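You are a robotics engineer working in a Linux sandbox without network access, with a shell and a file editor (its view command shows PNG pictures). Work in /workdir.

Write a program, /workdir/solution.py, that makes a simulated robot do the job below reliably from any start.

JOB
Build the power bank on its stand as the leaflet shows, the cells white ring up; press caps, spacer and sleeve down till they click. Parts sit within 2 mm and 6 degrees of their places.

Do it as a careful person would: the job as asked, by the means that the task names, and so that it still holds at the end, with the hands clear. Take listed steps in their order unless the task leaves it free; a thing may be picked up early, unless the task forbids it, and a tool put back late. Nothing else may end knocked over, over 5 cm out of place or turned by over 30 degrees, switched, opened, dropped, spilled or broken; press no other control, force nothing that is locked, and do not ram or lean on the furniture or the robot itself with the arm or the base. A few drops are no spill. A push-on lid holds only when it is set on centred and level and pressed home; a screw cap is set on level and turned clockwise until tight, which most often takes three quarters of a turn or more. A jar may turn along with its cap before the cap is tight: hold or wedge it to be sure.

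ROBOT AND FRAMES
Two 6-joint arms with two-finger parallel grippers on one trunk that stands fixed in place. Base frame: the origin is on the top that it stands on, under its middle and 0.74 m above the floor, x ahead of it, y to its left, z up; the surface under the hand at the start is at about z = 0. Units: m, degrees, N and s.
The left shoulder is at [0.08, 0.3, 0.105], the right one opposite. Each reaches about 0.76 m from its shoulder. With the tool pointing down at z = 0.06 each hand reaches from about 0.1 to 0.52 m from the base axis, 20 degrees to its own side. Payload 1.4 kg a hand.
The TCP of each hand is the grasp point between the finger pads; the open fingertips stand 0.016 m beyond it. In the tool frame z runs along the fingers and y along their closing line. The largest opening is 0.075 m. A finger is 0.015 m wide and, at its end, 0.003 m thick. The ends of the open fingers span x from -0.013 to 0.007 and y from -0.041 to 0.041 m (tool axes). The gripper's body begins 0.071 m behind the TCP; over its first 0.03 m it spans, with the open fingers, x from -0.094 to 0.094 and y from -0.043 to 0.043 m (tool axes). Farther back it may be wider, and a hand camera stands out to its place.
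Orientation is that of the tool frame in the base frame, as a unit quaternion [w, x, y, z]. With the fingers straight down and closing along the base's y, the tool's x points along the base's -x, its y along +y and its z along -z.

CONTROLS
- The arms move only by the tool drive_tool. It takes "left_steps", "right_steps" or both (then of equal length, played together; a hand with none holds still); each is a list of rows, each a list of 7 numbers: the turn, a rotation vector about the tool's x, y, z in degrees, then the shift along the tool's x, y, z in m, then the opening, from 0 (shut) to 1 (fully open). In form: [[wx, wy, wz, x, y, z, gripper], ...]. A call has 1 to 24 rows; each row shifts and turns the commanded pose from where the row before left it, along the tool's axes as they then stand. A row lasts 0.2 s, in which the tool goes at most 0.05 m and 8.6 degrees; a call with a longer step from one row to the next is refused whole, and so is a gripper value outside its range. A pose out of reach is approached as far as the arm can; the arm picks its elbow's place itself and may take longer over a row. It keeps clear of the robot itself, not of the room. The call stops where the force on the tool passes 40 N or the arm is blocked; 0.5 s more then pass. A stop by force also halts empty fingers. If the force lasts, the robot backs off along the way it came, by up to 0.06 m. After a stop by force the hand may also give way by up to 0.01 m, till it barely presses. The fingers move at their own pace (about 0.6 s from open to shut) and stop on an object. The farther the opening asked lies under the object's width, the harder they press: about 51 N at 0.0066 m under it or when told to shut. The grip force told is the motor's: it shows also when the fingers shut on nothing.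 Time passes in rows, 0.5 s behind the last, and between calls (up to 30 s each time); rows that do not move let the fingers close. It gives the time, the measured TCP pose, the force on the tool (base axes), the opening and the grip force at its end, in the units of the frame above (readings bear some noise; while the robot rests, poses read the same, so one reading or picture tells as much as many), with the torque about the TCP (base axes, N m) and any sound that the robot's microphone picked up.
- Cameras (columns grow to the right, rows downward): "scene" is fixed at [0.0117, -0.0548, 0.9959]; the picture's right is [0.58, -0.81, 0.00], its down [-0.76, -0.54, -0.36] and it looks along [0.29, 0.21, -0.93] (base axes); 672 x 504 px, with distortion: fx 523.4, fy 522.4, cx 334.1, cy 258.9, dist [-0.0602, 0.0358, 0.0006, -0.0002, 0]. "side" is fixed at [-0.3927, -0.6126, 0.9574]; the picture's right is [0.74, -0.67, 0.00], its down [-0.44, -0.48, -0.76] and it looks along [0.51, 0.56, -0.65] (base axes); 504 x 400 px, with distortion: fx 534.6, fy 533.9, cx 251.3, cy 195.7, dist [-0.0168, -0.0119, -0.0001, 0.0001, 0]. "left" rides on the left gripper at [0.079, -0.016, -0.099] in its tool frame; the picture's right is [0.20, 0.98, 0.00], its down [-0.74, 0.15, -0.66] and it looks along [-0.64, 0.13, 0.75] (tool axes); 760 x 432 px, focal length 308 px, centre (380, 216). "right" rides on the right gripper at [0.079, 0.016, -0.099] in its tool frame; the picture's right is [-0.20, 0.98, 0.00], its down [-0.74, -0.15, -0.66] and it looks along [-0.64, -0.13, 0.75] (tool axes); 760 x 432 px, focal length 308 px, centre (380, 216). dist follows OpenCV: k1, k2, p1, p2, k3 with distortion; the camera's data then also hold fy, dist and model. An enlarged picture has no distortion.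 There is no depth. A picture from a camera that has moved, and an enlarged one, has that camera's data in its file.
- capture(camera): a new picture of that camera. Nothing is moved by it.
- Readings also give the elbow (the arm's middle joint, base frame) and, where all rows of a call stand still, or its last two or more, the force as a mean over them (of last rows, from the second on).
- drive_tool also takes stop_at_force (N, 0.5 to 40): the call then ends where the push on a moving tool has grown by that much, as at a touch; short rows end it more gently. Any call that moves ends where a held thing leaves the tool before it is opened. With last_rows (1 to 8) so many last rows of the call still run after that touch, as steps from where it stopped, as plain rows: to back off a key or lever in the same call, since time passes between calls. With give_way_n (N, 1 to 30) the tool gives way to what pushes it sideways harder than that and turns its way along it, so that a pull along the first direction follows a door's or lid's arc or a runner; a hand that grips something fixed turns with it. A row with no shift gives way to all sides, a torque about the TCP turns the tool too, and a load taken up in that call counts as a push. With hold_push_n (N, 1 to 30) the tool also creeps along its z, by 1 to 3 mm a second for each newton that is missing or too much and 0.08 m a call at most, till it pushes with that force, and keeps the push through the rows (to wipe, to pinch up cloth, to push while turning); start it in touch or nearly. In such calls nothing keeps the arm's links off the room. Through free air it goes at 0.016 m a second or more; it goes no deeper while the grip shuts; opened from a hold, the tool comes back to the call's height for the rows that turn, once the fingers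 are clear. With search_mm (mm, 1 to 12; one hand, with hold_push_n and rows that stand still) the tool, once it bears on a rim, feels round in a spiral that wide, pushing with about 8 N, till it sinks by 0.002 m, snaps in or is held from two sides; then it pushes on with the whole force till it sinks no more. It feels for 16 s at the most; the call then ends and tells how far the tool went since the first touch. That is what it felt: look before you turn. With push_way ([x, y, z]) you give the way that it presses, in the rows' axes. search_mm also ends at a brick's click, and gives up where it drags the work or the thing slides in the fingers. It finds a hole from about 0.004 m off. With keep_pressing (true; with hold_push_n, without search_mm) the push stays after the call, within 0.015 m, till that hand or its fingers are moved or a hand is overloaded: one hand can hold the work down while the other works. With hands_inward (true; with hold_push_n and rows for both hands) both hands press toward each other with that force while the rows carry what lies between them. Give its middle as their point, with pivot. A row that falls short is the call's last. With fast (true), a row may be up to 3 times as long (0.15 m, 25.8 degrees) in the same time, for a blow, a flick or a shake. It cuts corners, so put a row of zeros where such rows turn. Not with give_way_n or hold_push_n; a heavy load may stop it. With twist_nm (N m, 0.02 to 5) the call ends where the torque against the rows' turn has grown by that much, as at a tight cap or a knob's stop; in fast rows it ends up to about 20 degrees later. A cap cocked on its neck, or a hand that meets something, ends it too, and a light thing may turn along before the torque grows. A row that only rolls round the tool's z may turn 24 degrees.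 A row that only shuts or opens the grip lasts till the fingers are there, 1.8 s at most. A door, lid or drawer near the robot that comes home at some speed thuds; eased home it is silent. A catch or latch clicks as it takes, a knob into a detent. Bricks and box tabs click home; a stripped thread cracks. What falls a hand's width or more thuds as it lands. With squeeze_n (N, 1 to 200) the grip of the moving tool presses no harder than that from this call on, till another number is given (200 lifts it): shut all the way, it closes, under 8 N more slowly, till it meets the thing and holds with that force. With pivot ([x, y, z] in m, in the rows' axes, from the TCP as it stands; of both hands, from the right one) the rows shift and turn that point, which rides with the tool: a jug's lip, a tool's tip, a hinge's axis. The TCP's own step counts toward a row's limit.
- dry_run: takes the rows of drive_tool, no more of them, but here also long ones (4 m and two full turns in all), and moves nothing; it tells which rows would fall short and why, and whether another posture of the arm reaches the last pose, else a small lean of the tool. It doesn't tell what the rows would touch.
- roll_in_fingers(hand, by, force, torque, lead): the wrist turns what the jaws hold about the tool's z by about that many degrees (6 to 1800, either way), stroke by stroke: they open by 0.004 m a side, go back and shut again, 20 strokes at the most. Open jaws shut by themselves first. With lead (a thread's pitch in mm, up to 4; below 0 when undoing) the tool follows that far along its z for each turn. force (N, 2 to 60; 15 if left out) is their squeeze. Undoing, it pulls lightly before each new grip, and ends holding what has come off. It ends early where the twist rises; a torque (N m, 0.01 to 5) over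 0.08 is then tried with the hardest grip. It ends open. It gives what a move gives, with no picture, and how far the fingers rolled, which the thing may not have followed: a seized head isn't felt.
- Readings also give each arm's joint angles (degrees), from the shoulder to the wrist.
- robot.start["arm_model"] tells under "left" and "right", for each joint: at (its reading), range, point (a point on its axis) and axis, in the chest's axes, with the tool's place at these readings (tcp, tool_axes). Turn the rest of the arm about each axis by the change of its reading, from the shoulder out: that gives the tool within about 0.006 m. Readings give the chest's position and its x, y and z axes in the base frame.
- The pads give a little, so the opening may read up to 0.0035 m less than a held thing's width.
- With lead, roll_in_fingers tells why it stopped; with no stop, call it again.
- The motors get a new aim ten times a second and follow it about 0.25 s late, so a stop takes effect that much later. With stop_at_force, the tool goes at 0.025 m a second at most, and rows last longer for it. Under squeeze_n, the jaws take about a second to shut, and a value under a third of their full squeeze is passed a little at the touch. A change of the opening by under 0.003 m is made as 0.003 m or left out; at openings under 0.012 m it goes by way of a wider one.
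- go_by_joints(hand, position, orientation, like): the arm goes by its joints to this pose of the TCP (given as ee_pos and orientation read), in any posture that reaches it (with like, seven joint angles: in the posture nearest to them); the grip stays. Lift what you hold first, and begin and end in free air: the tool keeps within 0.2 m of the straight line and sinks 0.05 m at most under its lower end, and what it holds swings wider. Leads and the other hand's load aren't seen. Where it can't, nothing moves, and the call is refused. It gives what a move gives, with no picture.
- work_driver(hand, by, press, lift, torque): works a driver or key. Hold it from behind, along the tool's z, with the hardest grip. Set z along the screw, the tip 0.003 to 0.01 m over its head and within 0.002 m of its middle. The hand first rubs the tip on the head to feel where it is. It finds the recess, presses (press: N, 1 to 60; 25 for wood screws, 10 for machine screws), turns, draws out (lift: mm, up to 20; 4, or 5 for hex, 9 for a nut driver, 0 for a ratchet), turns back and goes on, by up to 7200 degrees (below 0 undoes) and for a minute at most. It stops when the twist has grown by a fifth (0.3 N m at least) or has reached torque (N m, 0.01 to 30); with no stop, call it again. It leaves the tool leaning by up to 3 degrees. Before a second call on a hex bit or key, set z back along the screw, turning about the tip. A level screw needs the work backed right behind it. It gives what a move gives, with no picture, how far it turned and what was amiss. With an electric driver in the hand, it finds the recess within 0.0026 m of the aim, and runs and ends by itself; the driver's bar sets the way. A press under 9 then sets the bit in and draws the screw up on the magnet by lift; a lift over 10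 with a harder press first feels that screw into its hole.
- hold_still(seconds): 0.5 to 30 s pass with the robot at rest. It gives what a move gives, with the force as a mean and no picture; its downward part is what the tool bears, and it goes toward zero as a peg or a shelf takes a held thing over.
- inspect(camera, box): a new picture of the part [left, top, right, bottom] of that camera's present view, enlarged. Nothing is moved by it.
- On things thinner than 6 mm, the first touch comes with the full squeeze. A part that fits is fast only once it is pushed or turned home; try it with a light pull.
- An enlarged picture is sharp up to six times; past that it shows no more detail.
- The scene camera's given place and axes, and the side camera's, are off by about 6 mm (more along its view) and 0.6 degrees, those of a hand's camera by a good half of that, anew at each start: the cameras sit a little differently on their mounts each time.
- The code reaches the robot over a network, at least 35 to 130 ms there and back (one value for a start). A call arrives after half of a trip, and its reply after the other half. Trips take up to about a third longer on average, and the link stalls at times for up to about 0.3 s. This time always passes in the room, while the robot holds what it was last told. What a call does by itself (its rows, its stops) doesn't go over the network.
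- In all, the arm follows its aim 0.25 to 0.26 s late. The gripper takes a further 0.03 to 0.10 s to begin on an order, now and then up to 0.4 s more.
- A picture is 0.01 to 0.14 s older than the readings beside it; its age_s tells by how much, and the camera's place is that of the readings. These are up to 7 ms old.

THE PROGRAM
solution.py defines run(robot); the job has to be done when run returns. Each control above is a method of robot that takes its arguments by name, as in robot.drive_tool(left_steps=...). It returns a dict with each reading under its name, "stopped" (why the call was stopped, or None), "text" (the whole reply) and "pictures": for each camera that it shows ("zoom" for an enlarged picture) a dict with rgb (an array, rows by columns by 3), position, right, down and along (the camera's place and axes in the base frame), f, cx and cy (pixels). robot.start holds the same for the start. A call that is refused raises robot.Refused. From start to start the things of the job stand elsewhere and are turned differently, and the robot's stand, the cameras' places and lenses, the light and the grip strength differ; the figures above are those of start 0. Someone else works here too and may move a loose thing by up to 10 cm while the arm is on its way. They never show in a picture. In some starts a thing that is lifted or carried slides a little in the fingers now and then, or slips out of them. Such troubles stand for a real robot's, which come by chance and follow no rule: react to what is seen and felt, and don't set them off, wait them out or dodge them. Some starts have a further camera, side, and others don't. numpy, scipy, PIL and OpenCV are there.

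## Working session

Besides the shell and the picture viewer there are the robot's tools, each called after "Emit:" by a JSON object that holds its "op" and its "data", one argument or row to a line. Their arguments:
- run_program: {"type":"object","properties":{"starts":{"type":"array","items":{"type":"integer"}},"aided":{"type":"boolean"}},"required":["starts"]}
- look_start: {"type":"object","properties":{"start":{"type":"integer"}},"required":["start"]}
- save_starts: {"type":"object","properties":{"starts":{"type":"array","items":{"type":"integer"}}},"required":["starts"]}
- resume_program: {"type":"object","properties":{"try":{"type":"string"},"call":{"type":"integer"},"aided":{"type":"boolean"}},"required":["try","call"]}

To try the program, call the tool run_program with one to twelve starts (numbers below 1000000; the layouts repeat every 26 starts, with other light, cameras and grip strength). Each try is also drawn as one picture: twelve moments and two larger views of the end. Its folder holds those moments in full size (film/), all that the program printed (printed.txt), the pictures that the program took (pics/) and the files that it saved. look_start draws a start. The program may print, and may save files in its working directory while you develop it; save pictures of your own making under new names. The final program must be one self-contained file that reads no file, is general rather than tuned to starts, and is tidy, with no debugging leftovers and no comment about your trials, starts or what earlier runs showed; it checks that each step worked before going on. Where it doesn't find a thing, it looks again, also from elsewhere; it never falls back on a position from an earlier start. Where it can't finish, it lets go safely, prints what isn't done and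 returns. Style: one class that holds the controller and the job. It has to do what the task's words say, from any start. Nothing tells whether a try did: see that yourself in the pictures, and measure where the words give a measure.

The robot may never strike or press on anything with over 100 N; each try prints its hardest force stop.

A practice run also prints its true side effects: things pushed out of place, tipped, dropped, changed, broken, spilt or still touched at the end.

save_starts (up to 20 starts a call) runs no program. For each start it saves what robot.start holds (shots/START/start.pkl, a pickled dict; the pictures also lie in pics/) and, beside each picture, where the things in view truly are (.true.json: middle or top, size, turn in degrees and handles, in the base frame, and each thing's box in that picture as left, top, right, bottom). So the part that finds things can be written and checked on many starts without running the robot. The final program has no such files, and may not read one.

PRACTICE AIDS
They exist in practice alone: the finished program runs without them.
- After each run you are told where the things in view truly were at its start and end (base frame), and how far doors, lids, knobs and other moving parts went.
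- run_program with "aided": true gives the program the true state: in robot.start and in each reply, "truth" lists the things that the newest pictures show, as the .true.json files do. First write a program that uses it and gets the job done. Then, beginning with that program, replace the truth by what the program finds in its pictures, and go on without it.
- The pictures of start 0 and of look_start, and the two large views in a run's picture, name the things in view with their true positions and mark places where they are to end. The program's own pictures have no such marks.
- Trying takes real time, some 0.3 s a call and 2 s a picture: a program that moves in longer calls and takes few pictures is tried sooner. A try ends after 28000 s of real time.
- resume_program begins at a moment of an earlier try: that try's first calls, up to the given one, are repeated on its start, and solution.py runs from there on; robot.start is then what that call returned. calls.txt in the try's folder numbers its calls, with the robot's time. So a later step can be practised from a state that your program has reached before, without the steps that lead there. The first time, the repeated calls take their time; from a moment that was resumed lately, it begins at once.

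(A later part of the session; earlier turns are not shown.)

```bash
cd /workdir; sed -n 296,325p src/i_handle.py; sed -n 1,420p src/g_class.py
```

```text
    def crossing(self, hand, entry, q):
        """The posture, and the held thing's miss, when the shoulder alone lowers it from q to its entry."""
        q = q.copy()
        for _ in range(3):
            X = forward(hand.base, np.array([q, q + [0, 1e-4, 0, 0, 0, 0]]) + hand.error.sum(0))
            z = (inv(entry) @ X @ hand.held.pose)[:, 2, 3]
            q[1] -= z[0] * 1e-4 / (z[1] - z[0])
        return q, offset(entry, forward(hand.base, q + hand.error.sum(0)) @ hand.held.pose)

    def align(self, hand, seat):
        """Sets all joints but the shoulder for the entry, so that the last descent needs that joint alone.
        Each round turns just the joints whose own scatter is less than the miss that they mend."""
        thing = hand.held
        weights = np.array([1, 1, 0, 0.03, 0.03, lever(thing.shape)]) / MM
        goal = self.posture(hand, self.place_of(thing, seat, thing.part.lead) @ inv(thing.pose))
        goal[1] -= 0.008 / self.reach(hand)
        for attempt in range(12):
            self.approach(hand, goal)
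            self.watch(hand)
            entry = self.place_of(thing, seat, thing.part.lead)
            posture, miss = self.crossing(hand, entry, hand.read)
            self.note('align', thing, miss, sideways(miss, thing.shape))
            if sideways(miss, thing.shape) < (0.7 + 0.05 * attempt) * MM and np.linalg.norm(miss[3:5]) < 1.3 * DEG:
                break
            rates = np.array([self.crossing(hand, entry, hand.read + 1e-3 * e)[1] - miss for e in np.eye(6)]).T / 1e-3
            goal = hand.read + best_turns(rates * weights[:, None], miss * weights)
            gap = (self.crossing(hand, entry, goal)[0][1] - goal[1]) * self.reach(hand)
            if not 0.0055 < gap < 0.013:
                goal[1] += (gap - 0.008) / self.reach(hand)


class Trouble(Exception):
    """A step has not worked."""


class PowerBankBuilder:
    """Keeps one Kalman estimate of the arms' errors, the cameras and the parts, and builds by it."""

    def __init__(self, robot):
        self.robot, self.reading = robot, robot.start
        self.cov, self.nodes = np.zeros((0, 0)), []
        self.hands = [self.new_hand(name) for name in BASES]
        self.scene = self.new_camera('scene', None, spread(7, 7, 12, 0.7, 0.7, 0.7))
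        self.things = [self.new_node(kind, None, None, np.eye(6), shape=MODELS[kind], part=PARTS[kind], seat=None,
                                     last=None, tried=[], strayed=False) for kind in SEARCH_ORDER]
        self.stand, self.ribs = self.things[0], []
        self.stand.seat = np.eye(4)
        self.heights = np.full(COLUMNS.shape[:2], np.inf)
        self.cards, self.bins = np.zeros((2, *COLUMNS.shape[:2]), bool)
        self.field, self.clicks, self.failures, self.attempt, self.caution = None, 0, [], None, CAUTION
        self.troubles = np.zeros(len(self.things), int)
        self.setbacks = (Trouble, robot.Refused, ValueError)

    # ------------------------------------------------------------ the estimate

    def new_node(self, kind, parent, pose, cov, **more):
        node = Record(kind=kind, parent=parent, pose=pose, slot=slice(len(self.cov), len(self.cov) + len(cov)), **more)
        self.cov = block_diag(self.cov, cov)
        self.nodes.append(node)
        return node

    def new_hand(self, name):
        """A hand's errors are a lasting offset and a passing play for each joint."""
        hand = self.new_node('hand', None, None, np.diag(np.r_[OFFSETS, np.full(6, PLAY)] ** 2), name=name,
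                             base=BASES[name], error=np.zeros((2, 6)), read=self.joints(name), sag=np.zeros(6),
                             friction=FRICTION, lag_cov=np.tile(np.diag([0.5 * DEG, 0.15 * DEG]) ** 2, (6, 1, 1)),
                             opening=OPEN, held=None, anchored=False)
        hand.aim = hand.read
        hand.camera = self.new_camera(name, hand, spread(4, 4, 4, 0.4, 0.4, 0.4))
        return hand

    def new_camera(self, name, parent, cov):
        picture = self.robot.start['pictures'][name]
        gain = table_gain(picture['rgb'])
        return self.new_node('camera', parent, inv(self.pose(parent)) @ camera_pose(picture), cov, name=name,
                             gain=np.ones(3) if gain is None else gain, f=picture['f'],
                             centre=np.array([picture['cx'], picture['cy']]),
                             size=np.array(picture['rgb'].shape[1::-1]))

    def pose(self, node):
        if node is None:
            return np.eye(4)
        if node.kind == 'hand':
            return forward(node.base, node.read + node.error.sum(0))
        return self.pose(node.parent) @ node.pose

    def rates(self, node):
        """How a node moves, in its own axes, with each error of the estimate."""
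        if node is None:
            return np.zeros((6, len(self.cov)))
        rates = self.rates(node.parent)
        if node.kind == 'hand':
            rates[:, node.slot] = np.tile(jacobian(node.base, node.read + node.error.sum(0)), 2)
        else:
            rates = adjoint(inv(node.pose)) @ rates
            rates[:, node.slot] += np.eye(6)
        return rates

    def relative(self, a, b):
        """The pose of b in the axes of a, and its rates."""
        Z = inv(self.pose(a)) @ self.pose(b)
        return Z, self.rates(b) - adjoint(inv(Z)) @ self.rates(a)

    def doubt(self, a, b):
        """How far from its estimate b may well be, as seen from a."""
        H = self.relative(a, b)[1][:3]
        return np.sqrt(np.trace(H @ self.cov @ H.T))

    def update(self, H, information, pull):
        PH = self.cov @ H.T
        gain = PH @ np.linalg.inv(np.eye(len(H)) + information @ H @ PH)
        self.cov = self.cov - gain @ information @ PH.T
        self.cov = (self.cov + self.cov.T) / 2
        change = gain @ pull
        for node in self.nodes:
            if node.kind == 'hand':
                node.error = node.error + change[node.slot].reshape(2, 6)
            elif node.pose is not None:
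                node.pose = nudge(node.pose, change[node.slot])

    def expect(self, a, b, X, *sigma):
        """Takes it as measured that b has the pose X in the axes of a."""
        Z, H = self.relative(a, b)
        information = np.linalg.inv(spread(*sigma))
        self.update(H, information, information @ offset(Z, X))

    def restart(self, node, parent, pose, cov):
        node.parent, node.pose = parent, pose
        self.cov[node.slot], self.cov[:, node.slot] = 0, 0
        self.cov[node.slot, node.slot] = cov

    def redefine(self, node, parent, pose, H):
        T = np.eye(len(self.cov))
        T[node.slot] = H
        node.parent, node.pose, self.cov = parent, pose, T @ self.cov @ T.T

    def attach(self, node, parent):
        self.redefine(node, parent, *self.relative(parent, node))

    def loosen(self, node, cov):
        self.cov[node.slot, node.slot] += cov

    def found(self, *kinds):
        return [t for t in self.things if t.pose is not None and (not kinds or t.kind in kinds)]

    def distance(self, thing, points):
        return prism_distance(self.pose(thing), thing.shape.high, thing.shape.rounding, points)

    def others(self, thing):
        """All that the thing, or the fingers that take it, may come up against."""
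        return [other for other in self.found() + self.ribs if other is not thing]

    def floor(self, thing):
        """The height of the broad surface under the thing: the table, the card with the ribs or the stand's base."""
        X = self.pose(thing)
        under, lowest = apply(X, thing.shape.middle) * [1, 1, 0], apply(X, thing.shape.corners)[:, 2].min()
        if self.distance(self.stand, under + MM * EZ) < 0:
            return self.stand.shape.high[2] * (lowest > self.stand.shape.high[2] - 3 * MM)
        share = np.average(self.cards, weights=np.exp(-np.linalg.norm(FEET - under, axis=2) / 0.004))
        return CARD_HEIGHT * (share > 0.05 and lowest > CARD_HEIGHT * (1 - share))

    def built(self, *kinds):
        return [t for t in self.found(*kinds) if t.seat is not None]

    # ------------------------------------------------------------ seeing

    def photograph(self, camera, things=()):
        """All of a camera's view, or the part of it that shows the given things."""
        low, high = np.zeros(2), camera.size
        if things:
            where = np.vstack([pixels(camera, apply(self.relative(camera, t)[0], t.shape.corners)) for t in things])
            where = np.clip(where, 0, camera.size)
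            share = np.max((np.ptp(where, axis=0) + 40) / camera.size)
            half = camera.size / 2 * np.clip(share, 0.25 if camera.parent else 0.17, 1)
            middle = np.clip((where.min(0) + where.max(0)) / 2, half, camera.size - half)
            low, high = middle - half, middle + half
        picture = self.robot.inspect(camera=camera.name, box=np.r_[low, high].tolist())['pictures']['zoom']
        gain = table_gain(picture['rgb'])
        camera.gain = camera.gain if gain is None else gain
        return Record(image=picture['rgb'] * camera.gain.astype(np.float32), f=picture['f'], camera=camera,
                      centre=np.array([picture['cx'], picture['cy']]) - 0.5,
                      fingers=[(inv(camera.pose), jaws(self.width(camera.parent)), 1.0 * MM)] if camera.parent else [])

    def overview(self):
        """A sharp view from the scene camera."""
        whole = self.robot.capture(camera='scene')['pictures']['scene']
        tile = self.scene.size / 3
        boxes = [np.clip(np.r_[tile * at - 3, tile * np.add(at, 1) + 3], 0, np.tile(self.scene.size, 2))
                 for at in itertools.product(range(3), repeat=2)]
        view = mosaic(whole, [self.robot.inspect(camera='scene', box=b.tolist())['pictures']['zoom'] for b in boxes], 3)
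        view.camera, view.fingers = self.scene, []
        self.loosen(self.scene, spread(0.5, 0.5, 0.5, 0.03, 0.03, 0.03))
        return view

    def kept(self, view):
        """Ties a hand's view to the place where it was taken, so that it still serves after the hand has moved."""
        node = self.new_node('camera', view.camera, np.eye(4), STILL)
        self.attach(node, None)
        view.camera = node
        return view

    def blockers(self, view, thing, Z):
        """The fingers and the things that may stand before the given one in the view."""
        def extent(X, shape):
            middle = apply(X, (shape.low + shape.high) / 2)
            return unit(middle), np.arcsin(min(np.linalg.norm(shape.high - shape.low) / 2 / np.linalg.norm(middle), 1))

        way, size = extent(Z, thing.shape)
        blockers, to_camera = list(view.fingers), inv(self.pose(view.camera))
        aloft = thing.parent is not None or apply(self.pose(thing), thing.shape.corners)[:, 2].min() > 0.008
        for other in self.found():
            Y = to_camera @ self.pose(other)
            other_way, other_size = extent(Y, other.shape)
            beneath = other is self.stand and aloft or (other.kind, thing.kind) == ('foot cap', 'plate')
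            if other is not thing and not beneath and way @ other_way > np.cos(size + other_size):
                blockers.append((Y, other.shape, 0.5 * MM))
        return blockers

    def absorb(self, view, thing, fit):
        Z, H = self.relative(view.camera, thing)
        slop = spread(0.1, 0.1, 0.15, 0.3, 0.3, 100) if thing.kind == 'cell' else spread(0.1, 0.1, 0.15, 0.2, 0.1, 0.1)
        soften = np.linalg.inv((5 if thing.kind in ('stand', 'holder') else 1) * np.eye(6) + fit.information @ slop)
        self.update(H, soften @ fit.information, soften @ (fit.information @ offset(Z, fit.pose) + fit.pull))

    def mistaken(self, thing, X):
        """Whether another part of the thing's kind is known to be at the pose X."""
        middles = [apply(self.pose(t), t.shape.middle) for t in self.found(thing.kind) if t is not thing]
        return any(np.linalg.norm(middle - apply(X, thing.shape.middle)) < 0.008 for middle in middles)

    def measure(self, view, thing, moved):
        """The fit of a thing in the view, where enough of it shows."""
        Z, H = self.relative(view.camera, thing)
        if not np.any(inside(view, pixels(view, apply(Z, thing.shape.corners)))):
            return None
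        prior = 1.5 * (H @ self.cov @ H.T + moved) + spread(0.4, 0.4, 0.4, 0.3, 0.3, 0.3)
        shape = thing.shape if self.pose(thing)[2, 2] > 0.7 else FALLEN_MODELS[thing.kind]
        fit = fit_pose(view, Z, shape, prior, self.blockers(view, thing, Z))
        self.note('observe', view, thing, Z, fit, fit is not None and fit.match > 0.6)
        if fit and self.mistaken(thing, self.pose(view.camera) @ fit.pose):
            return None
        if fit and np.trace(prior[:3, :3]) > 0.016 ** 2:
            return fit if fit.match + min(fit.share, 0.75) / 2 > 1.13 else None
        return fit if fit and (fit.share >= 0.15 or fit.count >= 25 and fit.match > 0.8) else None

    def observe(self, view, thing, least=0.6, moves=(STILL,)):
        """Corrects the estimate by how the thing shows in the view, and tells whether it does. It may have
        moved by any of the given spreads, but each wider one has to fit clearly better."""
        best = None
        for moved in moves:
            fit = self.measure(view, thing, moved) if least < 1 else None
            if fit and fit.match >= least:
                best, least = (fit, moved), fit.match
            least += 0.1
        if best:
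            self.loosen(thing, best[1])
            self.absorb(view, thing, best[0])
        return best is not None

    def study_fingers(self, hand):
        """Finds where the camera sits on the hand, from the fingertips in its view."""
        shape = jaws(self.width(hand))
        tips = self.new_node('tips', hand, np.eye(4), STILL, shape=model(shape.bodies[:2]))
        for things in ([], [tips]):
            view = self.photograph(hand.camera, things)
            Z, H = self.relative(hand.camera, hand)
            fit = fit_pose(view, Z, shape, 1.5 * H @ self.cov @ H.T + spread(0.3, 0.3, 0.3, 0.1, 0.1, 0.1))
            if fit and fit.match > 0.85:
                self.absorb(view, hand, fit)

    def read_label(self, view, sleeve):
        """Gives the sleeve the axes in which its label, a little nearer to the top end, fits best."""
        Z = self.relative(view.camera, sleeve)[0]
        fits = [fit_pose(view, Z @ end, sleeve.shape, spread(2, 2, 2, 1, 1, 1), view.fingers) for end in ENDS]
        self.note('label', [fit and round(fit.match, 2) for fit in fits])
        self.relabel(sleeve, ENDS[np.argmax([fit.match if fit else 0 for fit in fits])])

    def read_ends(self, views, cell):
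        """Turns the cell's axes over where its white ring shows at the other end, and tells whether it does."""
        upright, overturned = (sum(cell_end(view, self.relative(view.camera, cell)[0] @ twin) for view in views)
                               for twin in cell.part.twins)
        self.note('ends', upright, overturned)
        if overturned > upright:
            self.relabel(cell, cell.part.twins[1])
        return overturned > upright

    def candidates(self, view, thing):
        """Fits of the thing at the places where its colour shows, each with a score."""
        eye, part, shape = self.pose(view.camera), thing.part, thing.shape
        rests = part.rests if thing.kind == 'sleeve' else [part.waits]
        found = []
        for rest in rests:
            upright = rest[2, 2] > 0.7
            spin = 0.01 if thing.kind == 'cell' and upright else 5
            sigma = (5, 5, 7, 0.7, 0.7, spin) if view.camera is self.scene else (6, 6, 10, 2.5, 2.5, spin)
            places = likely_places(coarsened(view), eye, thing.kind, rest, SEARCH_ORDER.count(thing.kind) + 3)
            for X in (place @ flip @ rest for place in places for flip in FLIPS[:2 - upright]):
                if self.taken(X, shape):
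                    continue
                if fit := fit_pose(view, inv(eye) @ X, shape, level_spread(X, *sigma), view.fingers):
                    found.append(Record(view=view, fit=fit, place=X, score=fit.match * min(1, fit.share / 0.7)))
        return found

    def taken(self, X, shape):
        """Whether a known thing or the robot itself is where the shape would be."""
        middle = apply(X, (shape.low + shape.high) / 2)
        return (any(self.distance(t, middle) < 0.012 for t in self.found())
                or any(prism_distance(Y, (r, r, height), r, middle) < 0.003 for Y, r, height in FIXTURES))

    def search(self, views):
        """Looks for the missing things in the views."""
        options, unseen = {}, []
        for thing in (t for t in self.things if t.pose is None and t.last is None):
            if thing.kind not in options:
                good = [c for view in views for c in self.candidates(view, thing) if c.score > 0.62]
                options[thing.kind] = sorted(good, key=lambda c: c.score + 0.1 * (c.view.camera is self.scene))
            while options[thing.kind] and thing.pose is None:
                best = options[thing.kind].pop()
                eye = self.pose(best.view.camera)
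                X = eye @ best.fit.pose
                way = X[:3, 3] - eye[:3, 3]
                rest = flat(*(eye[:3, 3] + way * (best.place[2, 3] - eye[2, 3]) / way[2]),
                            yaw_of(X @ inv(best.place))) @ frame(best.place[:3, :3])
                if not self.taken(rest, thing.shape):
                    self.restart(thing, None, rest, STILL)
                    self.unsure(thing, 40, 2.5 if thing.kind == 'bridge' else 0.4, 0.3, 10)
                    self.absorb(best.view, thing, best.fit)
                    self.note('adopt', best.view, thing, best.fit.pose, best.fit, True)
                    if thing.part.waits[2, 3] > CARD_HEIGHT:
                        self.ribs.append(self.new_node('rib', thing, inv(thing.part.waits), STILL, shape=RIB))
                        self.attach(self.ribs[-1], None)
                    unseen += [(v, thing) for v in views if v is not best.view and not self.observe(v, thing, 0.85)]
        for view, thing in unseen:
            self.observe(view, thing, 0.7)

    def carve(self, view):
        """Notes as free whatever the view looks through on its way to the table or a known thing."""
        eye = self.pose(view.camera)
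        coarse = coarsened(view)
        ground = cleaned(coloured(coarse, 'table', 'card'), 3)
        for thing in self.found():
            if view.camera is self.scene or thing.part.thin:
                ground |= silhouette(coarse, inv(eye) @ self.pose(thing), thing.shape, 0.006)
        ground = cv2.morphologyEx(ground, cv2.MORPH_CLOSE, np.ones((7, 7), np.uint8))
        self.heights = np.minimum(self.heights, free_heights(coarse, eye, ground > 0))
        if view.camera is self.scene:
            self.cards |= lookup(coarse, coloured(coarse, 'card'), apply(inv(eye), FEET))
            self.bins |= lookup(coarse, coloured(coarse, 'bin'), apply(inv(eye), FEET))
        for thing in self.found():
            under = self.distance(thing, FEET + EZ * apply(self.pose(thing), thing.shape.middle)[2]) < 0.012
            self.heights[under], self.bins[under] = 0, False
        self.field = None

    def survey(self):
        """Folds the arms and finds the parts and the free room."""
        views = []
        for hand in self.hands:
            bearing = hand.read[0]
            self.anchor(hand)
            self.move(hand, [self.stance(hand, bearing, 0.32, 10), self.stance(hand, bearing)])
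            self.study_fingers(hand)
        for stations in SURVEYS:
            for inward, roll in np.multiply(stations, DEG):
                for hand in self.hands:
                    side = np.sign(hand.base[1])
                    self.move(hand, [self.stance(hand, -side * inward) - side * roll * np.eye(6)[5]])
                views += [self.kept(self.photograph(hand.camera)) for hand in self.hands] + [self.overview()]
            self.search(views)
            if all(t.pose is not None for t in self.things if t.kind != 'holder'):
                break
        if self.stand.pose is None:
            raise Trouble('the stand is not in sight')
        for view in views:
            if self.doubt(view.camera, self.stand) < 0.008:
                self.carve(view)
        self.cards, self.bins = solid(self.cards), solid(self.bins)

    # ------------------------------------------------------------ things that have fallen or were moved

    def miss(self, thing):
        """Notes that a thing is no longer where it was."""
        thing.last = apply(self.pose(thing), thing.shape.middle)
        self.note('LOST', thing, thing.last)
        thing.pose, thing.seat, thing.strayed = None, None, True

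    def gone(self, view, thing):
        """Whether bare ground shows in the view where the thing should be."""
        shown = silhouette(coarsened(view), self.relative(view.camera, thing)[0], thing.shape, 0)
        bare = coloured(coarsened(view), 'table', 'card')[shown]
        return len(bare) > 50 and bare.mean() > (0.7 if thing.part.thin and thing.part.seats else 0.35)

    def sights(self, views, thing):
        """Each view with its camera's pose and its votes for the missing thing. Known things of a like colour
        don't count for it, nor do the bright rims, contacts and labels of the others for a pale thing."""
        alike = next((kinds for kinds in LOOKALIKES if thing.kind in kinds), [thing.kind])
        others = [(self.pose(other), other) for other in self.found() if other is not thing]
        known = [(apply(X, other.shape.corners), True) for X, other in others if other.kind in alike]
        if 'spacer' in alike:
            known += [(apply(X, points), True) for X, other in others for points, _ in other.shape.bodies[1:]]
            known += [(apply(X, points), False) for X, other in others for points, _ in other.shape.loops]
        sights = []
        for view in views:
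            eye, coarse = self.pose(view.camera), coarsened(view)
            patches = [(apply(inv(eye), points), filled) for points, filled in known]
            if 'fingers' in alike:
                patches += [(apply(X, points), True) for X, fingers, _ in view.fingers for points, _ in fingers.bodies]
            votes = colour_votes(coarse, thing.kind, covered(coarse, patches, 0.003), coarse.f / eye[2, 3])
            sights.append((coarse, eye, votes))
        return sights

    def close_views(self, thing):
        """Takes a hand to two places over the thing, from which it sees two sides of it at a slant."""
        eyes = np.array([(PEEKS @ hand.camera.pose)[:, :3, 3] for hand in self.hands])
        costs = excess(52 * DEG - np.arccos(unit(eyes)[..., 2]), (5 if thing.kind == 'dust cap' else 15) * DEG)
        costs += 3 * min(len(thing.tried), 3) * np.random.default_rng(len(thing.tried)).random(costs.shape)
        seen = 0
        for _ in range(6):
            middle = apply(self.pose(thing), thing.shape.middle) + EZ * 0.3 * max(thing.shape.high[2] - 0.02, 0)
            X, lines = frame(p=middle) @ PEEKS, middle + np.multiply.outer(np.linspace(0.1, 0.6, 10), eyes)
            screened = np.any([self.distance(t, lines) < 0.008 for t in self.found() if t is not thing], (0, 1))
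            facing = np.abs(unit(eyes) @ self.pose(thing)[:3, 2])
            edge_on = excess(0.4 - facing, 0.15) * (thing.kind in ('plate', 'board'))
            total = self.crowding(X, 0, self.strain(X, 0) + costs + 15 * screened + edge_on, [], OPEN)
            if total.min() > 70 or seen == 2:
                break
            h, k = np.unravel_index(total.argmin(), total.shape)
            hand, alike = self.hands[h], np.exp(-np.sum((eyes - eyes[h, k]) ** 2, -1) / 0.09 ** 2)
            hand.opening = OPEN
            self.park(self.mate(hand))
            try:
                self.travel(hand, self.posture(hand, X[k]))
            except Trouble:
                costs[h] += 30 * alike[h] ** 4
                continue
            costs += 30 * alike
            costs[1 - h] += 5
            seen += 1
            yield hand
        if not seen:
            raise Trouble('a place cannot be seen from close by')

    def supported(self, thing, X):
        """Whether there is room for the thing at the pose X, and anything for it to rest on."""
        if room_distance(self.room(), apply(X, thing.shape.middle)[None] + 0.02 * EZ) < -0.005:
            return False
        points = placed(X, load_balls(np.eye(4), thing.shape))
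        gaps = [self.distance(other, points).min() for other in self.others(thing)]
        return points[:, 2].min() < 0.022 or min(gaps) < 0.012

    def identify(self, thing, poses, views):
```

```bash
cd /workdir; grep -n "TROUBLE\|LOST\|WAYOUT\|IDENT\|width\|fitted" runs/060_start149/log.txt | cut -c1-170 | head -40; echo; grep -n "TROUBLE\|LOST\|WAYOUT\|IDENT\|fitted" runs/060_start152/log.txt | cut -c1-170 | tail -40
```

```text
116:73 width foot cap 28.40
149:102 fitted foot cap True 1
168:112 width plate 20.60
195:127 fitted plate False 0
196:127 TROUBLE the plate is not home
229:146 width plate 24.90
231:148 TROUBLE the plate was not gripped well
278:174 width plate 24.90
280:176 TROUBLE the plate was not gripped well
314:195 width plate 24.90
316:197 TROUBLE the plate was not gripped well
355:218 width plate 24.90
357:220 TROUBLE the plate was not gripped well
390:239 width plate 24.90
392:241 TROUBLE the plate was not gripped well
432:263 width plate 24.90
434:265 TROUBLE the plate was not gripped well
471:285 TROUBLE the left arm was stopped: stopped in row 1 (left hand): the held thing left the tool; the commanded pose is now the measured one
476:287 TROUBLE the left arm was stopped: stopped in row 5 (left hand): the held thing left the tool; the commanded pose is now the measured one
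516:309 width plate 28.40
518:311 TROUBLE the plate was not gripped well
552:330 width plate 28.70
554:332 TROUBLE the plate was not gripped well
587:351 width plate 28.40
589:353 TROUBLE the plate was not gripped well
625:373 width plate 38.00
627:375 TROUBLE the plate was not gripped well
661:394 width plate 38.00
663:396 TROUBLE the plate was not gripped well
697:415 width plate 38.00
699:417 TROUBLE the plate was not gripped well
735:437 width plate 38.00
737:439 TROUBLE the plate was not gripped well

461:235 fitted cell True 0
524:262 fitted cell True 0
593:285 fitted bridge True 0
654:315 fitted board True 0
721:362 fitted sleeve True 1
853:443 fitted top cap True 1
979:509 fitted dust cap False 0
980:509 TROUBLE the dust cap is not home
1063:569 fitted dust cap False 0
1064:569 TROUBLE the dust cap is not home
1139:626 fitted dust cap False 0
1140:626 TROUBLE the dust cap is not home
1170:657 LOST dust cap [318 370 5]
1171:657 TROUBLE the dust cap is not where it was set down
1216:678 IDENT True
1283:717 fitted dust cap True 1
1326:741 fitted dust cap False 0
1327:741 TROUBLE the dust cap is not home
1351:768 LOST dust cap [219 315 134]
1353:768 TROUBLE the left arm was stopped: stopped in row 5 (left hand): the held thing left the tool; the commanded pose is now the measured one
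1389:788 IDENT False
1425:809 IDENT False
1480:830 IDENT False
1547:867 IDENT False
1600:890 IDENT False
1652:913 IDENT False
1654:913 TROUBLE no dust cap is in sight
1702:933 IDENT False
1756:954 IDENT False
1809:975 IDENT False
1850:1031 TROUBLE no dust cap is in sight
1901:1053 IDENT False
1955:1073 IDENT False
2008:1094 IDENT False
2048:1150 TROUBLE no dust cap is in sight
2099:1172 IDENT False
2152:1193 IDENT False
2205:1214 IDENT False
2261:1235 IDENT False
2292:1277 TROUBLE no dust cap is in sight
```

```bash
cd /workdir; sed -n 420,779p src/g_class.py
```

```text
    def identify(self, thing, poses, views):
        """Gives the thing the pose that explains the most edges in the views: one of the given ones, either way
        up, or a rest on the table or on a seat at their place. In doubt it rests, and upright."""
        def suppose(X, tilt):
            A = adjoint(shift(*thing.shape.middle) @ frame(X[:3, :3].T))
            self.restart(thing, None, X, A @ spread(4, 4, 4, tilt, tilt, 5) @ A.T)

        def rated(X, tilt):
            suppose(X, tilt)
            option = Record(pose=X, tilt=tilt, fitted=X, match=0, least=1, score=0)
            favour = (1.2 if X[2, 2] > 0.7 else 1) * (1.1 if tilt == 1 else 1)
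            for view in views:
                if fit := self.measure(view, thing, STILL):
                    option.score += fit.count * max(2 * fit.match - 1, 0) * favour
                    option.least = min(option.least, fit.match)
                    if (match := fit.match * min(fit.share / 0.6, 1)) > option.match:
                        option.match, option.fitted = match, self.pose(view.camera) @ fit.pose
            return option

        twins, seats = thing.part.twins, [self.pose(self.stand) @ seat for seat in self.free_seats(thing.part)[::2]]
        rests = laid(thing.part, poses[0])
        rests += [X for X in seats if np.linalg.norm(apply(X - poses[0], thing.shape.middle)) < 0.015]
        options = [rated(X @ twin, 6) for X in poses for twin in twins] + [rated(X, 1) for X in rests]
        for option in sorted(options, key=lambda option: option.score)[-2:]:
            options += [rated(option.fitted @ twin, 3) for twin in twins]
        self.note('identify', thing, ' '.join('%d%s:%d/%d' % (tilt_of(o.pose) / DEG, 'r' * (o.tilt == 1), o.score, o.match * 100) for o in options))
        best = max(options, key=lambda option: option.score)
        suppose(best.pose, best.tilt)
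        tinted = any(np.sum(votes[silhouette(view, inv(eye) @ best.fitted, thing.shape, 0)] - 0.4) > 0
                     for view, eye, votes in self.sights(views, thing))
        if best.match < 0.7 or best.least < 0.55 or not tinted or not self.supported(thing, best.fitted):
            return False
        if not any([self.observe(view, thing) for view in views]):
            return False
        if thing.kind == 'cell':
            self.read_ends(views, thing)
        X = self.pose(thing)
        gap = apply(X, thing.shape.corners)[:, 2].min() - self.floor(thing)
        if gap < 3 * MM:
            self.update(X[2:3, :3] @ self.rates(thing)[:3], np.eye(1) / (0.5 * MM) ** 2, [-gap / (0.5 * MM) ** 2])
        return True

    def leads(self, thing, views):
        """Rough poses of the missing thing: first the least tried, and of those the ones near its last place."""
        def best(region):
            likely = likely_poses(sights, thing.shape, thing.part.rests, region, 0.05)
            return [X for X, merit in likely[:3] if merit > 0.06]

        def tries(X, places):
            return sum(np.linalg.norm((apply(X, thing.shape.middle) - place)[:2]) < 0.03 for place in places)

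        sights, everywhere = self.sights(views, thing), np.c_[BENCH, [0, 0.03 + self.stack_height()]]
        poses, before = best(everywhere), len(thing.tried)
        if thing.last is not None:
            near = np.clip(thing.last + [[-0.13, -0.13, -1], [0.13, 0.13, 0.02]], *everywhere)
            poses = (best(near) or [shift(*thing.last[:2])]) + poses
        for X in sorted(poses, key=lambda X: tries(X, thing.tried)):
            middle = apply(X, thing.shape.middle)
            fresh = tries(X, thing.tried) < 3 and not tries(X, thing.tried[before:])
            if fresh and room_distance(self.room(), middle[None] + 0.04 * EZ) > 0:
                self.note('rough', thing, middle)
                yield X
                thing.tried.append(middle)

    def examine(self, thing, X, views):
        """Looks from close by whether the thing lies near the pose X."""
        shape, wide, close = thing.shape, [], []
        self.restart(thing, None, X, STILL)
        region = np.c_[apply(X, shape.middle)[:2] + [[-0.08], [0.08]], [0, 0.03 + self.stack_height()]]
        for hand in self.close_views(thing):
            wide.append(self.kept(self.photograph(hand.camera)))
            for other in self.found():
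                nearby = other.kind in ('stand', 'holder') or self.distance(other, apply(X, shape.middle)) < 0.08
                if nearby and other is not thing and other.parent is None:
                    self.observe(wide[-1], other, 0.8)
            poses = likely_poses(self.sights(wide + views, thing), shape, thing.part.rests, region, 0.004)[:3]
            if poses[0][1] > 0.03:
                self.restart(thing, None, poses[0][0], STILL)
            close.append(self.kept(self.photograph(hand.camera, [thing])))
        self.note('closeup', thing, wide, close, views, [X for X, _ in poses])
        return self.identify(thing, [X for X, _ in poses], close)

    def track_down(self, thing, views):
        """Finds a thing that may lie anyhow: roughly by its colour, then by its edges."""
        for X in self.leads(thing, views):
            try:
                if self.examine(thing, X, views):
                    thing.last = None
                    return
            except Trouble as trouble:
                print(f'{thing.kind}: {trouble}')
                self.let_go()
            thing.pose = None

    def in_place(self, thing, overview):
        """Whether a fitted part still sits in its seat, as far as the overview or else a look from close by shows."""
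        if self.observe(overview, thing, 0.8):
            return True
        absent = False
        for hand in self.close_views(thing):
            self.observe(self.photograph(hand.camera), self.stand, 0.7, (STILL, SHOVE))
            fit = self.measure(self.photograph(hand.camera, [thing]), thing, STILL)
            if fit and fit.share >= 0.3:
                if fit.match > 0.6:
                    return True
                absent = True
        return not absent

    def uppermost(self):
        """The fitted parts that only rest in their seats, kind by kind from the top down."""
        layers = [self.built(kind) for kind in reversed(PARTS) if self.built(kind)]
        return list(itertools.takewhile(lambda things: things[0].part.seats and not things[0].part.snaps, layers))

    def stack_height(self):
        return max(t.seat[2, 3] + t.shape.high[2] for t in self.built())

    # ------------------------------------------------------------ moving

    def joints(self, name):
        angles = np.array(self.reading[name + '_joint angles'])[[0, 1, 3, 4, 5, 6]]
        return (angles - [0, 0, 90, 0, 90, 0]) * SIGNS[name] * DEG

    def width(self, hand):
        return self.reading[hand.name + '_width']

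    def take_reading(self, reading):
        """A joint that has turned has a new play, and its offset has changed a little."""
        self.reading = reading
        self.clicks += reading['text'].count('snap')
        for hand in self.hands:
            read = self.joints(hand.name)
            travel, hand.read = np.abs(read - hand.read), read
            stays = np.exp(-travel / (0.6 * DEG))
            keep = np.ones(len(self.cov))
            keep[hand.slot] = np.r_[np.ones(6), stays]
            self.cov *= np.outer(keep, keep)
            hand.error[1] *= stays
            drift = DRIFT ** 2 * (travel + 0.5 * travel[1:4].sum())
            self.loosen(hand, np.diag(np.r_[drift, PLAY ** 2 * (1 - stays ** 2)]))

    def anchor(self, hand):
        """Makes the present pose the commanded one, from which all rows are counted."""
        aim = hand.read
        X = forward(hand.base, aim)
        quaternion, angles = Rotation.from_matrix(X[:3, :3]).as_quat(), self.reading[hand.name + '_joint angles']
        self.take_reading(self.robot.go_by_joints(hand=hand.name, position=X[:3, 3].tolist(),
                                                  orientation=np.roll(quaternion, 1).tolist(), like=list(angles)))
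        hand.aim, hand.anchored = aim, True

    def send(self, hand, aims, **options):
        """Leads the arm's command through the given joint angles. Close to the robot's body it asks first."""
        path = [hand.aim]
        for goal in aims:
            splits = (np.linspace(path[-1], goal, count) for count in itertools.count(2))
            path += list(next(split for split in splits if np.all(strides(hand.base, split) <= 1.05))[1:])
        for first in range(0, len(path) - 1, 24):
            stretch = np.array(path[first:first + 25])
            rows = {hand.name + '_steps': [[*(d[3:] / DEG).tolist(), *d[:3].tolist(), hand.opening / OPEN]
                                           for d in steps(hand.base, stretch)]}
            close = hand.anchored and body_room(hand, stretch).min() < 0.015
            if close and 'fall short' in self.robot.dry_run(**rows)['text']:
                self.caution = min(self.caution + CAUTION, 4 * CAUTION)
                raise Trouble(f'the {hand.name} arm would meet the robot')
            self.take_reading(self.robot.drive_tool(**rows, **options))
            if self.reading['stopped'] or 'out of reach' in self.reading['text']:
                hand.aim, hand.anchored = hand.read, False
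                if 'left the tool' in self.reading['text'] and hand.held:
                    self.lose(hand)
                raise Trouble(f'the {hand.name} arm was stopped: {self.reading["stopped"] or "out of reach"}')
            hand.aim = stretch[-1]

    def follow(self, hand, goals, scatter=2.0, **options):
        """Leads each joint through the goals, ahead of them by the angle that its friction takes. What is
        missed at the end corrects the tracked command and the friction, unless scatter is None (in touch)."""
        goals = np.array(goals)
        still = np.abs(goals - hand.read).max(0) < 0.06 * DEG
        aims, at, side, run, total = [], hand.read, np.zeros(6), np.zeros(6), 0
        for goal in goals:
            way = np.where(still | (np.abs(goal - at) < 1e-6), side, np.sign(goal - at))
            run, total = np.abs(goal - at) + run * (way == side), total + np.abs(goal - at).max()
            at, side = goal, way
            aims.append(np.clip(goal + hand.sag + hand.friction * side, *LIMITS))
        trail = np.array([hand.aim] + aims)
        try:
            self.send(hand, aims, **options)
            if scatter and strides(hand.base, [hand.read, goals[-1]]).max() > 0.8:
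                hand.anchored = False
                raise Trouble(f'the {hand.name} arm is blocked')
        except Trouble:
            if 'left the tool' not in self.reading['text']:
                self.send(hand, trail[max(np.abs(trail - hand.read).sum(1).argmin() - 1, 0)::-1])
            raise
        hand.lag_cov += np.diag([0.2 * DEG, 0.12 * DEG]) ** 2 * total
        if scatter and self.push(hand) < TOUCH:
            rates = np.c_[np.ones(6), side] * (run > 0.8 * DEG)[:, None]
            PH = np.einsum('jab,jb->ja', hand.lag_cov, rates)
            gain = PH / (np.sum(PH * rates, 1) + (scatter * SCATTER) ** 2)[:, None]
            change = gain * np.clip(goals[-1] - hand.read, -2 * DEG, 2 * DEG)[:, None]
            hand.lag_cov -= gain[:, :, None] * PH[:, None]
            hand.sag = np.clip(hand.sag + change[:, 0], -3.5 * DEG, 3.5 * DEG)
            hand.friction = np.clip(hand.friction + change[:, 1], 0.3 * FRICTION, 2 * FRICTION)

    def move(self, hand, stops, pace=1.0, **options):
        """Turns the joints to each stop in turn, easing in and out."""
        goals = [hand.read]
        for stop in stops:
            count = int(strides(hand.base, np.linspace(goals[-1], stop, 5)).sum(0).max() * 1.6 / pace) + 2
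            goals += list(goals[-1] + np.outer(eased(count), stop - goals[-1]))
        self.follow(hand, goals[1:], **options)

    def glide(self, hand, X, speed=0.03, start=None, **options):
        """Takes the tool along a straight line to the pose X, from where it is or else from the given start."""
        start = self.pose(hand) if start is None else start
        d = offset(start, X)
        count = int(max(np.linalg.norm(d[:3]), 0.15 * np.linalg.norm(d[3:])) / speed / 0.2) + 3
        self.follow(hand, [self.posture(hand, nudge(start, t * d)) for t in eased(count)], **options)

    def approach(self, hand, goal):
        """Brings the joints that are off the goal to it, slowly and always from the same side."""
        back = BACK * (np.abs(goal - hand.read) > 1e-9)
        start = np.maximum(goal - back, LIMITS[0])
        count = 3 + int(np.abs(start - hand.read).max() / (3 * DEG))
        self.follow(hand, [*(hand.read + np.outer(eased(count), start - hand.read)),
                           *(goal + np.outer(np.linspace(1, 0, 10) ** 2, start - goal))], 1.0)

    def lower(self, hand, X, within, short=4 * MM):
        """Takes the tool straight down to the pose X, and mends its height with the shoulder. It may stop
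        short by so much where it meets something."""
        self.glide(hand, X, 0.02)
        for _ in range(7):
            miss = offset(X, self.pose(hand))
            self.note('lowered', miss)
            high = self.pose(hand)[2, 3] - X[2, 3]
            if self.push(hand) > TOUCH:
                if high < short:
                    return
                self.send(hand, [hand.read + hand.sag])
                self.rise(hand, 0.02)
                raise Trouble(f'the {hand.name} fingers have landed on something')
            if abs(miss[0]) > 3.5 * MM or abs(miss[1]) > 2.5 * MM:
                self.glide(hand, frame(p=0.008 * upward(X)) @ X)
                self.glide(hand, X, 0.01)
            elif abs(high) > within:
                self.approach(hand, hand.read + SHOULDER_ONLY * high / self.reach(hand))
            else:
                return

    def reach(self, hand):
        """The shoulder's lever."""
        return np.linalg.norm(self.pose(hand)[:2, 3] - hand.base[:2]) - SHOULDER[0]

    def give(self, hand):
        """How far the command has to lie under what the tool bears on for a push of a few newtons."""
        return np.clip(0.07 * self.reach(hand) ** 2, 0.004, 0.012)

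    def grip(self, hand, opening, **options):
        hand.opening = float(np.clip(opening, 0, OPEN))
        self.send(hand, [hand.aim], **options)

    def posture(self, hand, X):
        """The joint readings that bring the tool to the pose X, or as near to it as they can. Where a joint
        is at its limit, the place of the fingertips counts for more than their direction."""
        inward = unit((hand.base - X[:3, 3]) * [1, 1, 0] - EZ * max(X[2, 3] - 0.2, 0))
        while np.isnan(q := inverse(hand.base, X)).any():
            X = frame(p=0.01 * inward) @ X
            if not inward @ (hand.base - X[:3, 3]) > 0:
                raise Trouble('a pose is out of reach')
        error, weights = hand.error.sum(0), np.diag([1, 1, 1, 0.03, 0.03, 0.03]) @ adjoint(shift(z=-TIP))
        low, high = np.maximum(LIMITS[0] + DEG + error, np.minimum(q, STRETCHED)), LIMITS[1] - DEG + error
        for _ in range(0 if np.all(q == q.clip(low, high)) else 4):
            q = q.clip(low, high)
            A = weights @ jacobian(hand.base, q) * ((q > low) & (q < high))
            q = q + np.linalg.solve(A.T @ A + 1e-4 * np.eye(6), A.T @ weights @ offset(forward(hand.base, q), X))
        return q.clip(low, high) - error

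    def stance(self, hand, bearing, radius=0.2, lean=3):
        """The folded arm, its hand over everything on the table."""
        return inverse(hand.base, flat(*hand.base, bearing) @ shift(radius, 0, 0.165) @ turn(EY, -lean * DEG) @ DOWN)

    def room(self):
        if self.field is None:
            self.field = distance_field(self.heights, self.bins)
        return self.field

    def clearance(self, hand, q, near=(), width=None):
        """The room that the arm has to spare in each posture. The fingers may touch the near things. With
        a width, it is that of the empty hand, so wide open, when the other arm is out of the way."""
        q, carried = np.nan_to_num(q), hand_balls(hand, width or max(hand.opening, self.width(hand)))
        if hand.held and not width:
            carried = np.vstack([carried, load_balls(hand.held.pose, hand.held.shape)])
        centres, radii, spare = arm_balls(hand.base, q + hand.error.sum(0), carried)
        gaps = np.minimum(room_distance(self.room(), centres) + 0.005, centres[..., 2] + 0.01 * (radii < 0.004))
        for X, radius, height in FIXTURES:
            own = (np.arange(len(radii)) >= len(carried)) & np.allclose(X[:3, 3], hand.base)
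            apart = prism_distance(X, (radius, radius, height), radius, centres)
            gaps = np.minimum(gaps, apart - np.minimum(radii, 0.015) + own)
        for thing in self.found() + self.ribs:
            if all(thing is not h.held for h in self.hands):
                exempt = (radii < 0.015) * any(thing is t for t in near)
                topples = thing.kind == 'cell' and thing.parent is None and abs(thing.pose[2, 2]) > 0.7
                gaps = np.minimum(gaps, self.distance(thing, centres) + exempt - 3 * MM * topples)
        if not width:
            mate = self.mate(hand)
            for centre, radius, _ in zip(*arm_balls(mate.base, mate.read + mate.error.sum(0), ROUGH_HAND)):
                gaps = np.minimum(gaps, np.linalg.norm(centres - centre, axis=-1) - radius - 0.02)
        return np.minimum((gaps - radii - spare).min(-1), body_room(hand, q + hand.sag) - self.caution)

    def mate(self, hand):
        return self.hands[hand is self.hands[0]]

    def route(self, hand, goal):
        """Stops on a clear way to the goal: lifted and drawn in as far as the things on the way demand."""
        def lifted(q):
            X = forward(hand.base, q + hand.error.sum(0))
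            inward = unit((hand.base - X[:3, 3]) * [1, 1, 0])
            room = max(np.linalg.norm(X[:2, 3] - hand.base[:2]) - 0.2, -0.1)
            stops = [self.posture(hand, frame(p=EZ * up + inward * min(back, room)) @ X)
                     for up in (0.03, 0.06, 0.1, 0.15, 0.2) for back in (0, 0.06, 0.14, 0.3) if back < 2 * up]
            return [q] + [stop for stop in stops if abs(stop[0] - q[0]) < 50 * DEG]

        ends = np.array([hand.read, goal])
        tips, slim = forward(hand.base, ends)[:, :3, 3], np.minimum(self.clearance(hand, ends), 0.02)

        def spare(a, b):
            q = np.linspace(a, b, int(np.abs(b - a).max() / (4 * DEG)) + 3)
            away = np.linalg.norm(forward(hand.base, q)[:, None, :3, 3] - tips, axis=2)
            wanted = np.minimum(slim - 0.003 + 0.12 * away, 0.022).min(1)
            return min((self.clearance(hand, q) - wanted).min(), 0)

        def length(a, b):
            return np.abs((b - a) * [2, 3, 2, 1, 1, 0.7]).max() + 0.1 * (a is not b)

        starts, finishes = ([(q, spare(end, q) if k else 0) for k, q in enumerate(lifted(end))] for end in ends)
        ways = sorted(itertools.product(starts, finishes), key=lambda w: (
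            length(starts[0][0], w[0][0]) + length(w[0][0], w[1][0]) + length(w[1][0], finishes[0][0])))
        best, stops = -np.inf, None
        for (a, room_a), (b, room_b) in ways:
            if min(room_a, room_b) > best and (room := min(room_a, room_b, spare(a, b))) > best:
                best, stops = room, [a, b, goal]
            if best == 0:
                break
        self.note('route', hand, best, stops)
        return [q for q, before in zip(stops, [hand.read] + stops) if np.abs(q - before).max() > 1e-9], best

    def travel(self, hand, goal):
        if not hand.anchored and self.clearance(hand, hand.read) > 0.008:
            self.anchor(hand)
        stops, room = self.route(hand, goal)
        if room < -0.015:
            raise Trouble(f'the {hand.name} arm has no clear way')
        if stops:
            self.move(hand, stops, 0.3 if room < -0.004 else 0.8 if hand.held else 1.0)

    def park(self, hand, outward=60):
        """Folds the arm and swings it outward by so many degrees, or as near to that as there is room."""
        stances = np.array([self.stance(hand, np.sign(hand.base[1]) * a * DEG) for a in np.linspace(outward, 0, 5)])
        best = stances[np.minimum(self.clearance(hand, stances, width=OPEN), 0.03).argmax()]
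        if np.abs(best - hand.read).max() > 3 * DEG:
            self.travel(hand, best)
```

```bash
cd /workdir; sed -n 168,232p runs/060_start149/log.txt | cut -c1-220
```

```text
112 width plate 20.60
113    mv l 6 t128 d [0.0 -1.0 -4.2 5.2 -0.0 0.0] miss [-0.10 0.98 -0.59 0.21 0.10 -0.10] F [0.1 0.4 -1.1]
113 route left 0.0 [76 32 -12 60 -7 31 60 -7 31]
114    mv l 10 t131 d [-15.9 -40.0 43.0 -3.9 -0.6 4.6] miss [-0.32 -0.22 -0.29 0.26 -0.19 -0.10] F [0.4 1.9 1.2]
115 observe plate left f580 OK m0.96 s0.87 [0.1 -0.1 0.2 0.1 -0.2 0.0]
116 observe stand left f307 OK m0.99 s0.30 [-13.8 1.5 -1.9 -0.4 1.4 -0.6]
117    mv l 17 t135 d [-12.7 5.9 2.2 -7.5 1.7 -12.3] miss [0.19 0.24 -0.20 -0.04 -0.09 0.07] F [0.3 -0.2 0.8]
118 observe plate left f464 OK m0.98 s0.87 [-0.0 0.0 0.0 0.1 -0.0 0.0]
118 observe stand left f464 OK m0.83 s0.46 [-3.6 -0.2 0.5 0.1 -0.5 0.7]
118 align plate [3.74 0.26 -0.00 -0.05 0.10 -0.42] 3.79
119    mv l 13 t138 d [-0.3 0.0 0.0 0.7 0.0 -0.8] miss [-0.06 0.00 0.00 0.47 -0.10 0.25] F [0.2 -0.7 -0.9]
120 observe plate left f463 OK m0.97 s0.87 [-0.1 -0.0 0.1 0.1 0.1 0.0]
120 observe stand left f463 OK m0.85 s0.48 [1.7 0.1 0.2 0.0 -0.4 0.1]
120 align plate [-3.61 0.61 -0.00 0.48 1.43 -0.45] 3.74
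121    mv l 13 t142 d [0.0 0.0 0.0 -0.7 0.5 -0.4] miss [0.00 0.00 0.00 0.12 -0.09 -0.02] F [0.5 0.2 -1.5]
122 observe plate left f464 OK m0.97 s0.87 [0.0 -0.0 0.0 0.1 -0.0 0.0]
122 observe stand left f464 OK m0.80 s0.53 [0.3 0.1 0.1 -0.0 -0.3 0.0]
122 align plate [-0.55 -0.14 -0.00 0.49 0.71 -0.02] 0.57
123    mv l 8 t144 d [0.0 2.1 0.0 0.0 0.0 0.0] miss [0.10 -0.19 -0.10 0.00 -0.10 0.00] F [-0.8 -1.2 3.5]
123 misfit plate [-0.0 -0.3 7.7 0.4 0.7 0.1] F [3.5]
124 observe plate left f450 OK m0.98 s0.87 [-0.1 -0.0 0.1 0.0 0.0 0.0]
124 observe stand left f450 OK m0.78 s0.53 [0.4 -0.1 -0.3 0.0 -0.3 0.1]
124 misfit plate [-0.2 -0.2 8.0 0.4 0.8 0.1] F [3.5]
126    mv l 6 t147 d [-0.0 -1.6 -4.4 6.0 0.0 -0.0] miss [-0.09 -0.08 -0.09 -0.23 -0.00 -0.09] F [-0.2 -0.2 -2.0]
127 observe stand left f502 OK m0.85 s0.52 [-2.0 -0.5 0.4 -0.0 0.3 0.0]
127 observe plate left f502 OK m1.00 s1.00 [0.4 -0.2 3.3 0.2 -3.8 -0.1]
127 misfit plate [0.3 -0.2 4.2 0.1 -3.7 -0.0] F []
127 fitted plate False 0
127 TROUBLE the plate is not home
127 route left 0.0 [47 -1 28 60 -8 13 60 -8 13]
128    mv l 6 t149 d [13.3 -7.0 -15.9 26.4 -4.6 29.4] miss [-0.20 -0.02 -0.34 -0.54 0.10 -0.80] F [-0.4 -0.3 -0.7]
140 observe stand scene f1923 NO m0.13 s0.76 [0.0 4.0 -0.8 0.1 -0.0 -0.0]
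140 observe stand scene f1923 NO m0.17 s0.76 [-5.2 5.2 -0.1 0.0 0.0 1.2]
140 observe stand scene f1923 NO m0.12 s0.92 [87.9 -36.3 0.1 -0.0 -0.0 -16.1]
140 observe sleeve scene f1923 OK m0.97 s1.00 [-0.1 -0.3 -0.8 -0.1 -0.0 -0.0]
140 observe top cap scene f1923 OK m1.00 s1.00 [0.0 -0.0 -0.3 0.0 0.0 -0.0]
140 observe bridge scene f1923 OK m1.00 s1.00 [-0.0 0.0 0.1 0.0 -0.0 -0.0]
140 observe board scene f1923 OK m0.91 s1.00 [-0.0 0.1 0.4 -0.1 -0.0 0.0]
140 observe spacer scene f1923 OK m0.83 s1.00 [0.0 -0.0 -0.1 -0.0 -0.0 0.0]
140 observe spacer scene f1923 OK m0.83 s1.00 [0.0 -0.0 -0.1 -0.0 -0.0 0.0]
140 observe holder scene f1923 OK m0.91 s1.00 [0.2 0.3 1.4 0.0 0.1 -0.1]
140 observe dust cap scene f1923 OK m1.00 s0.61 [0.1 -0.0 -0.1 -0.0 -0.0 -0.2]
140 observe dust cap scene f1923 NO m0.17 s1.00 [-1.1 -0.3 0.1 0.0 -0.0 1.7]
140 observe dust cap scene f1923 NO m0.56 s1.00 [-0.4 -14.3 0.2 0.0 0.0 4.8]
140 observe cell scene f1923 OK m0.82 s1.00 [0.0 0.0 0.0 0.0 -0.0 -0.0]
140 observe cell scene f1923 OK m0.82 s1.00 [0.1 0.0 -0.0 0.0 -0.0 -1.0]
140 observe cell scene f1923 OK m0.91 s1.00 [-0.0 -0.0 -0.0 -0.0 0.0 0.0]
140 observe cell scene f1923 NO m0.00 s1.00 [0.0 0.0 0.0 0.0 0.0 0.0]
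140 observe cell scene f1923 NO m0.17 s1.00 [19.5 -6.9 0.0 0.0 0.1 -0.7]
140 observe cell scene f1923 OK m0.91 s1.00 [-0.1 -0.0 0.0 -0.1 -0.0 -0.0]
140 observe cell scene f1923 OK m0.81 s1.00 [-0.0 -0.0 0.0 -0.0 -0.1 -0.0]
140 observe cell scene f1923 OK m0.81 s1.00 [-0.1 -0.0 0.0 -0.0 -0.1 -0.3]
SNAP search140 140
140 PLAN plate [246 488 23] tilt 4 left w21 skew [0 0] tip [0 0 1] lean -16 roll 0 cost 1.5 seat 0/1
140 route left 0.0 [60 -8 12 53 21 5 53 21 5]
141    mv l 7 t153 d [-6.4 28.8 -7.7 -0.4 -6.7 -21.5] miss [0.29 0.52 -0.85 0.42 0.12 0.56] F [-1.2 -1.2 -0.4]
142 observe plate left f307 OK m1.00 s1.00 [-2.7 -0.1 -1.4 0.4 0.6 0.0]
143    mv l 5 t154 d [-0.5 0.9 5.1 -5.5 -0.1 -0.8] miss [-0.01 0.08 -0.39 0.33 -0.19 -0.11] F [-0.7 0.4 1.7]
144 observe plate left f534 OK m0.95 s1.00 [-0.6 0.1 -0.8 0.2 0.3 -0.2]
145    mv l 8 t157 d [-0.1 1.5 2.9 -4.1 0.3 0.1] miss [-0.13 -0.26 0.06 -0.16 0.22 0.17] F [0.2 0.9 1.5]
145 lowered [-0.15 0.02 -0.43 -0.12 -0.36 0.33]
146 width plate 24.90
148    mv l 6 t162 d [-0.1 -1.8 -3.8 5.6 -0.0 -0.0] miss [0.15 -0.03 0.44 -0.11 0.01 -0.05] F [0.3 -0.4 -1.2]
148 TROUBLE the plate was not gripped well
148 route left 0.0 [53 22 8 60 -8 13 60 -8 13]
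```

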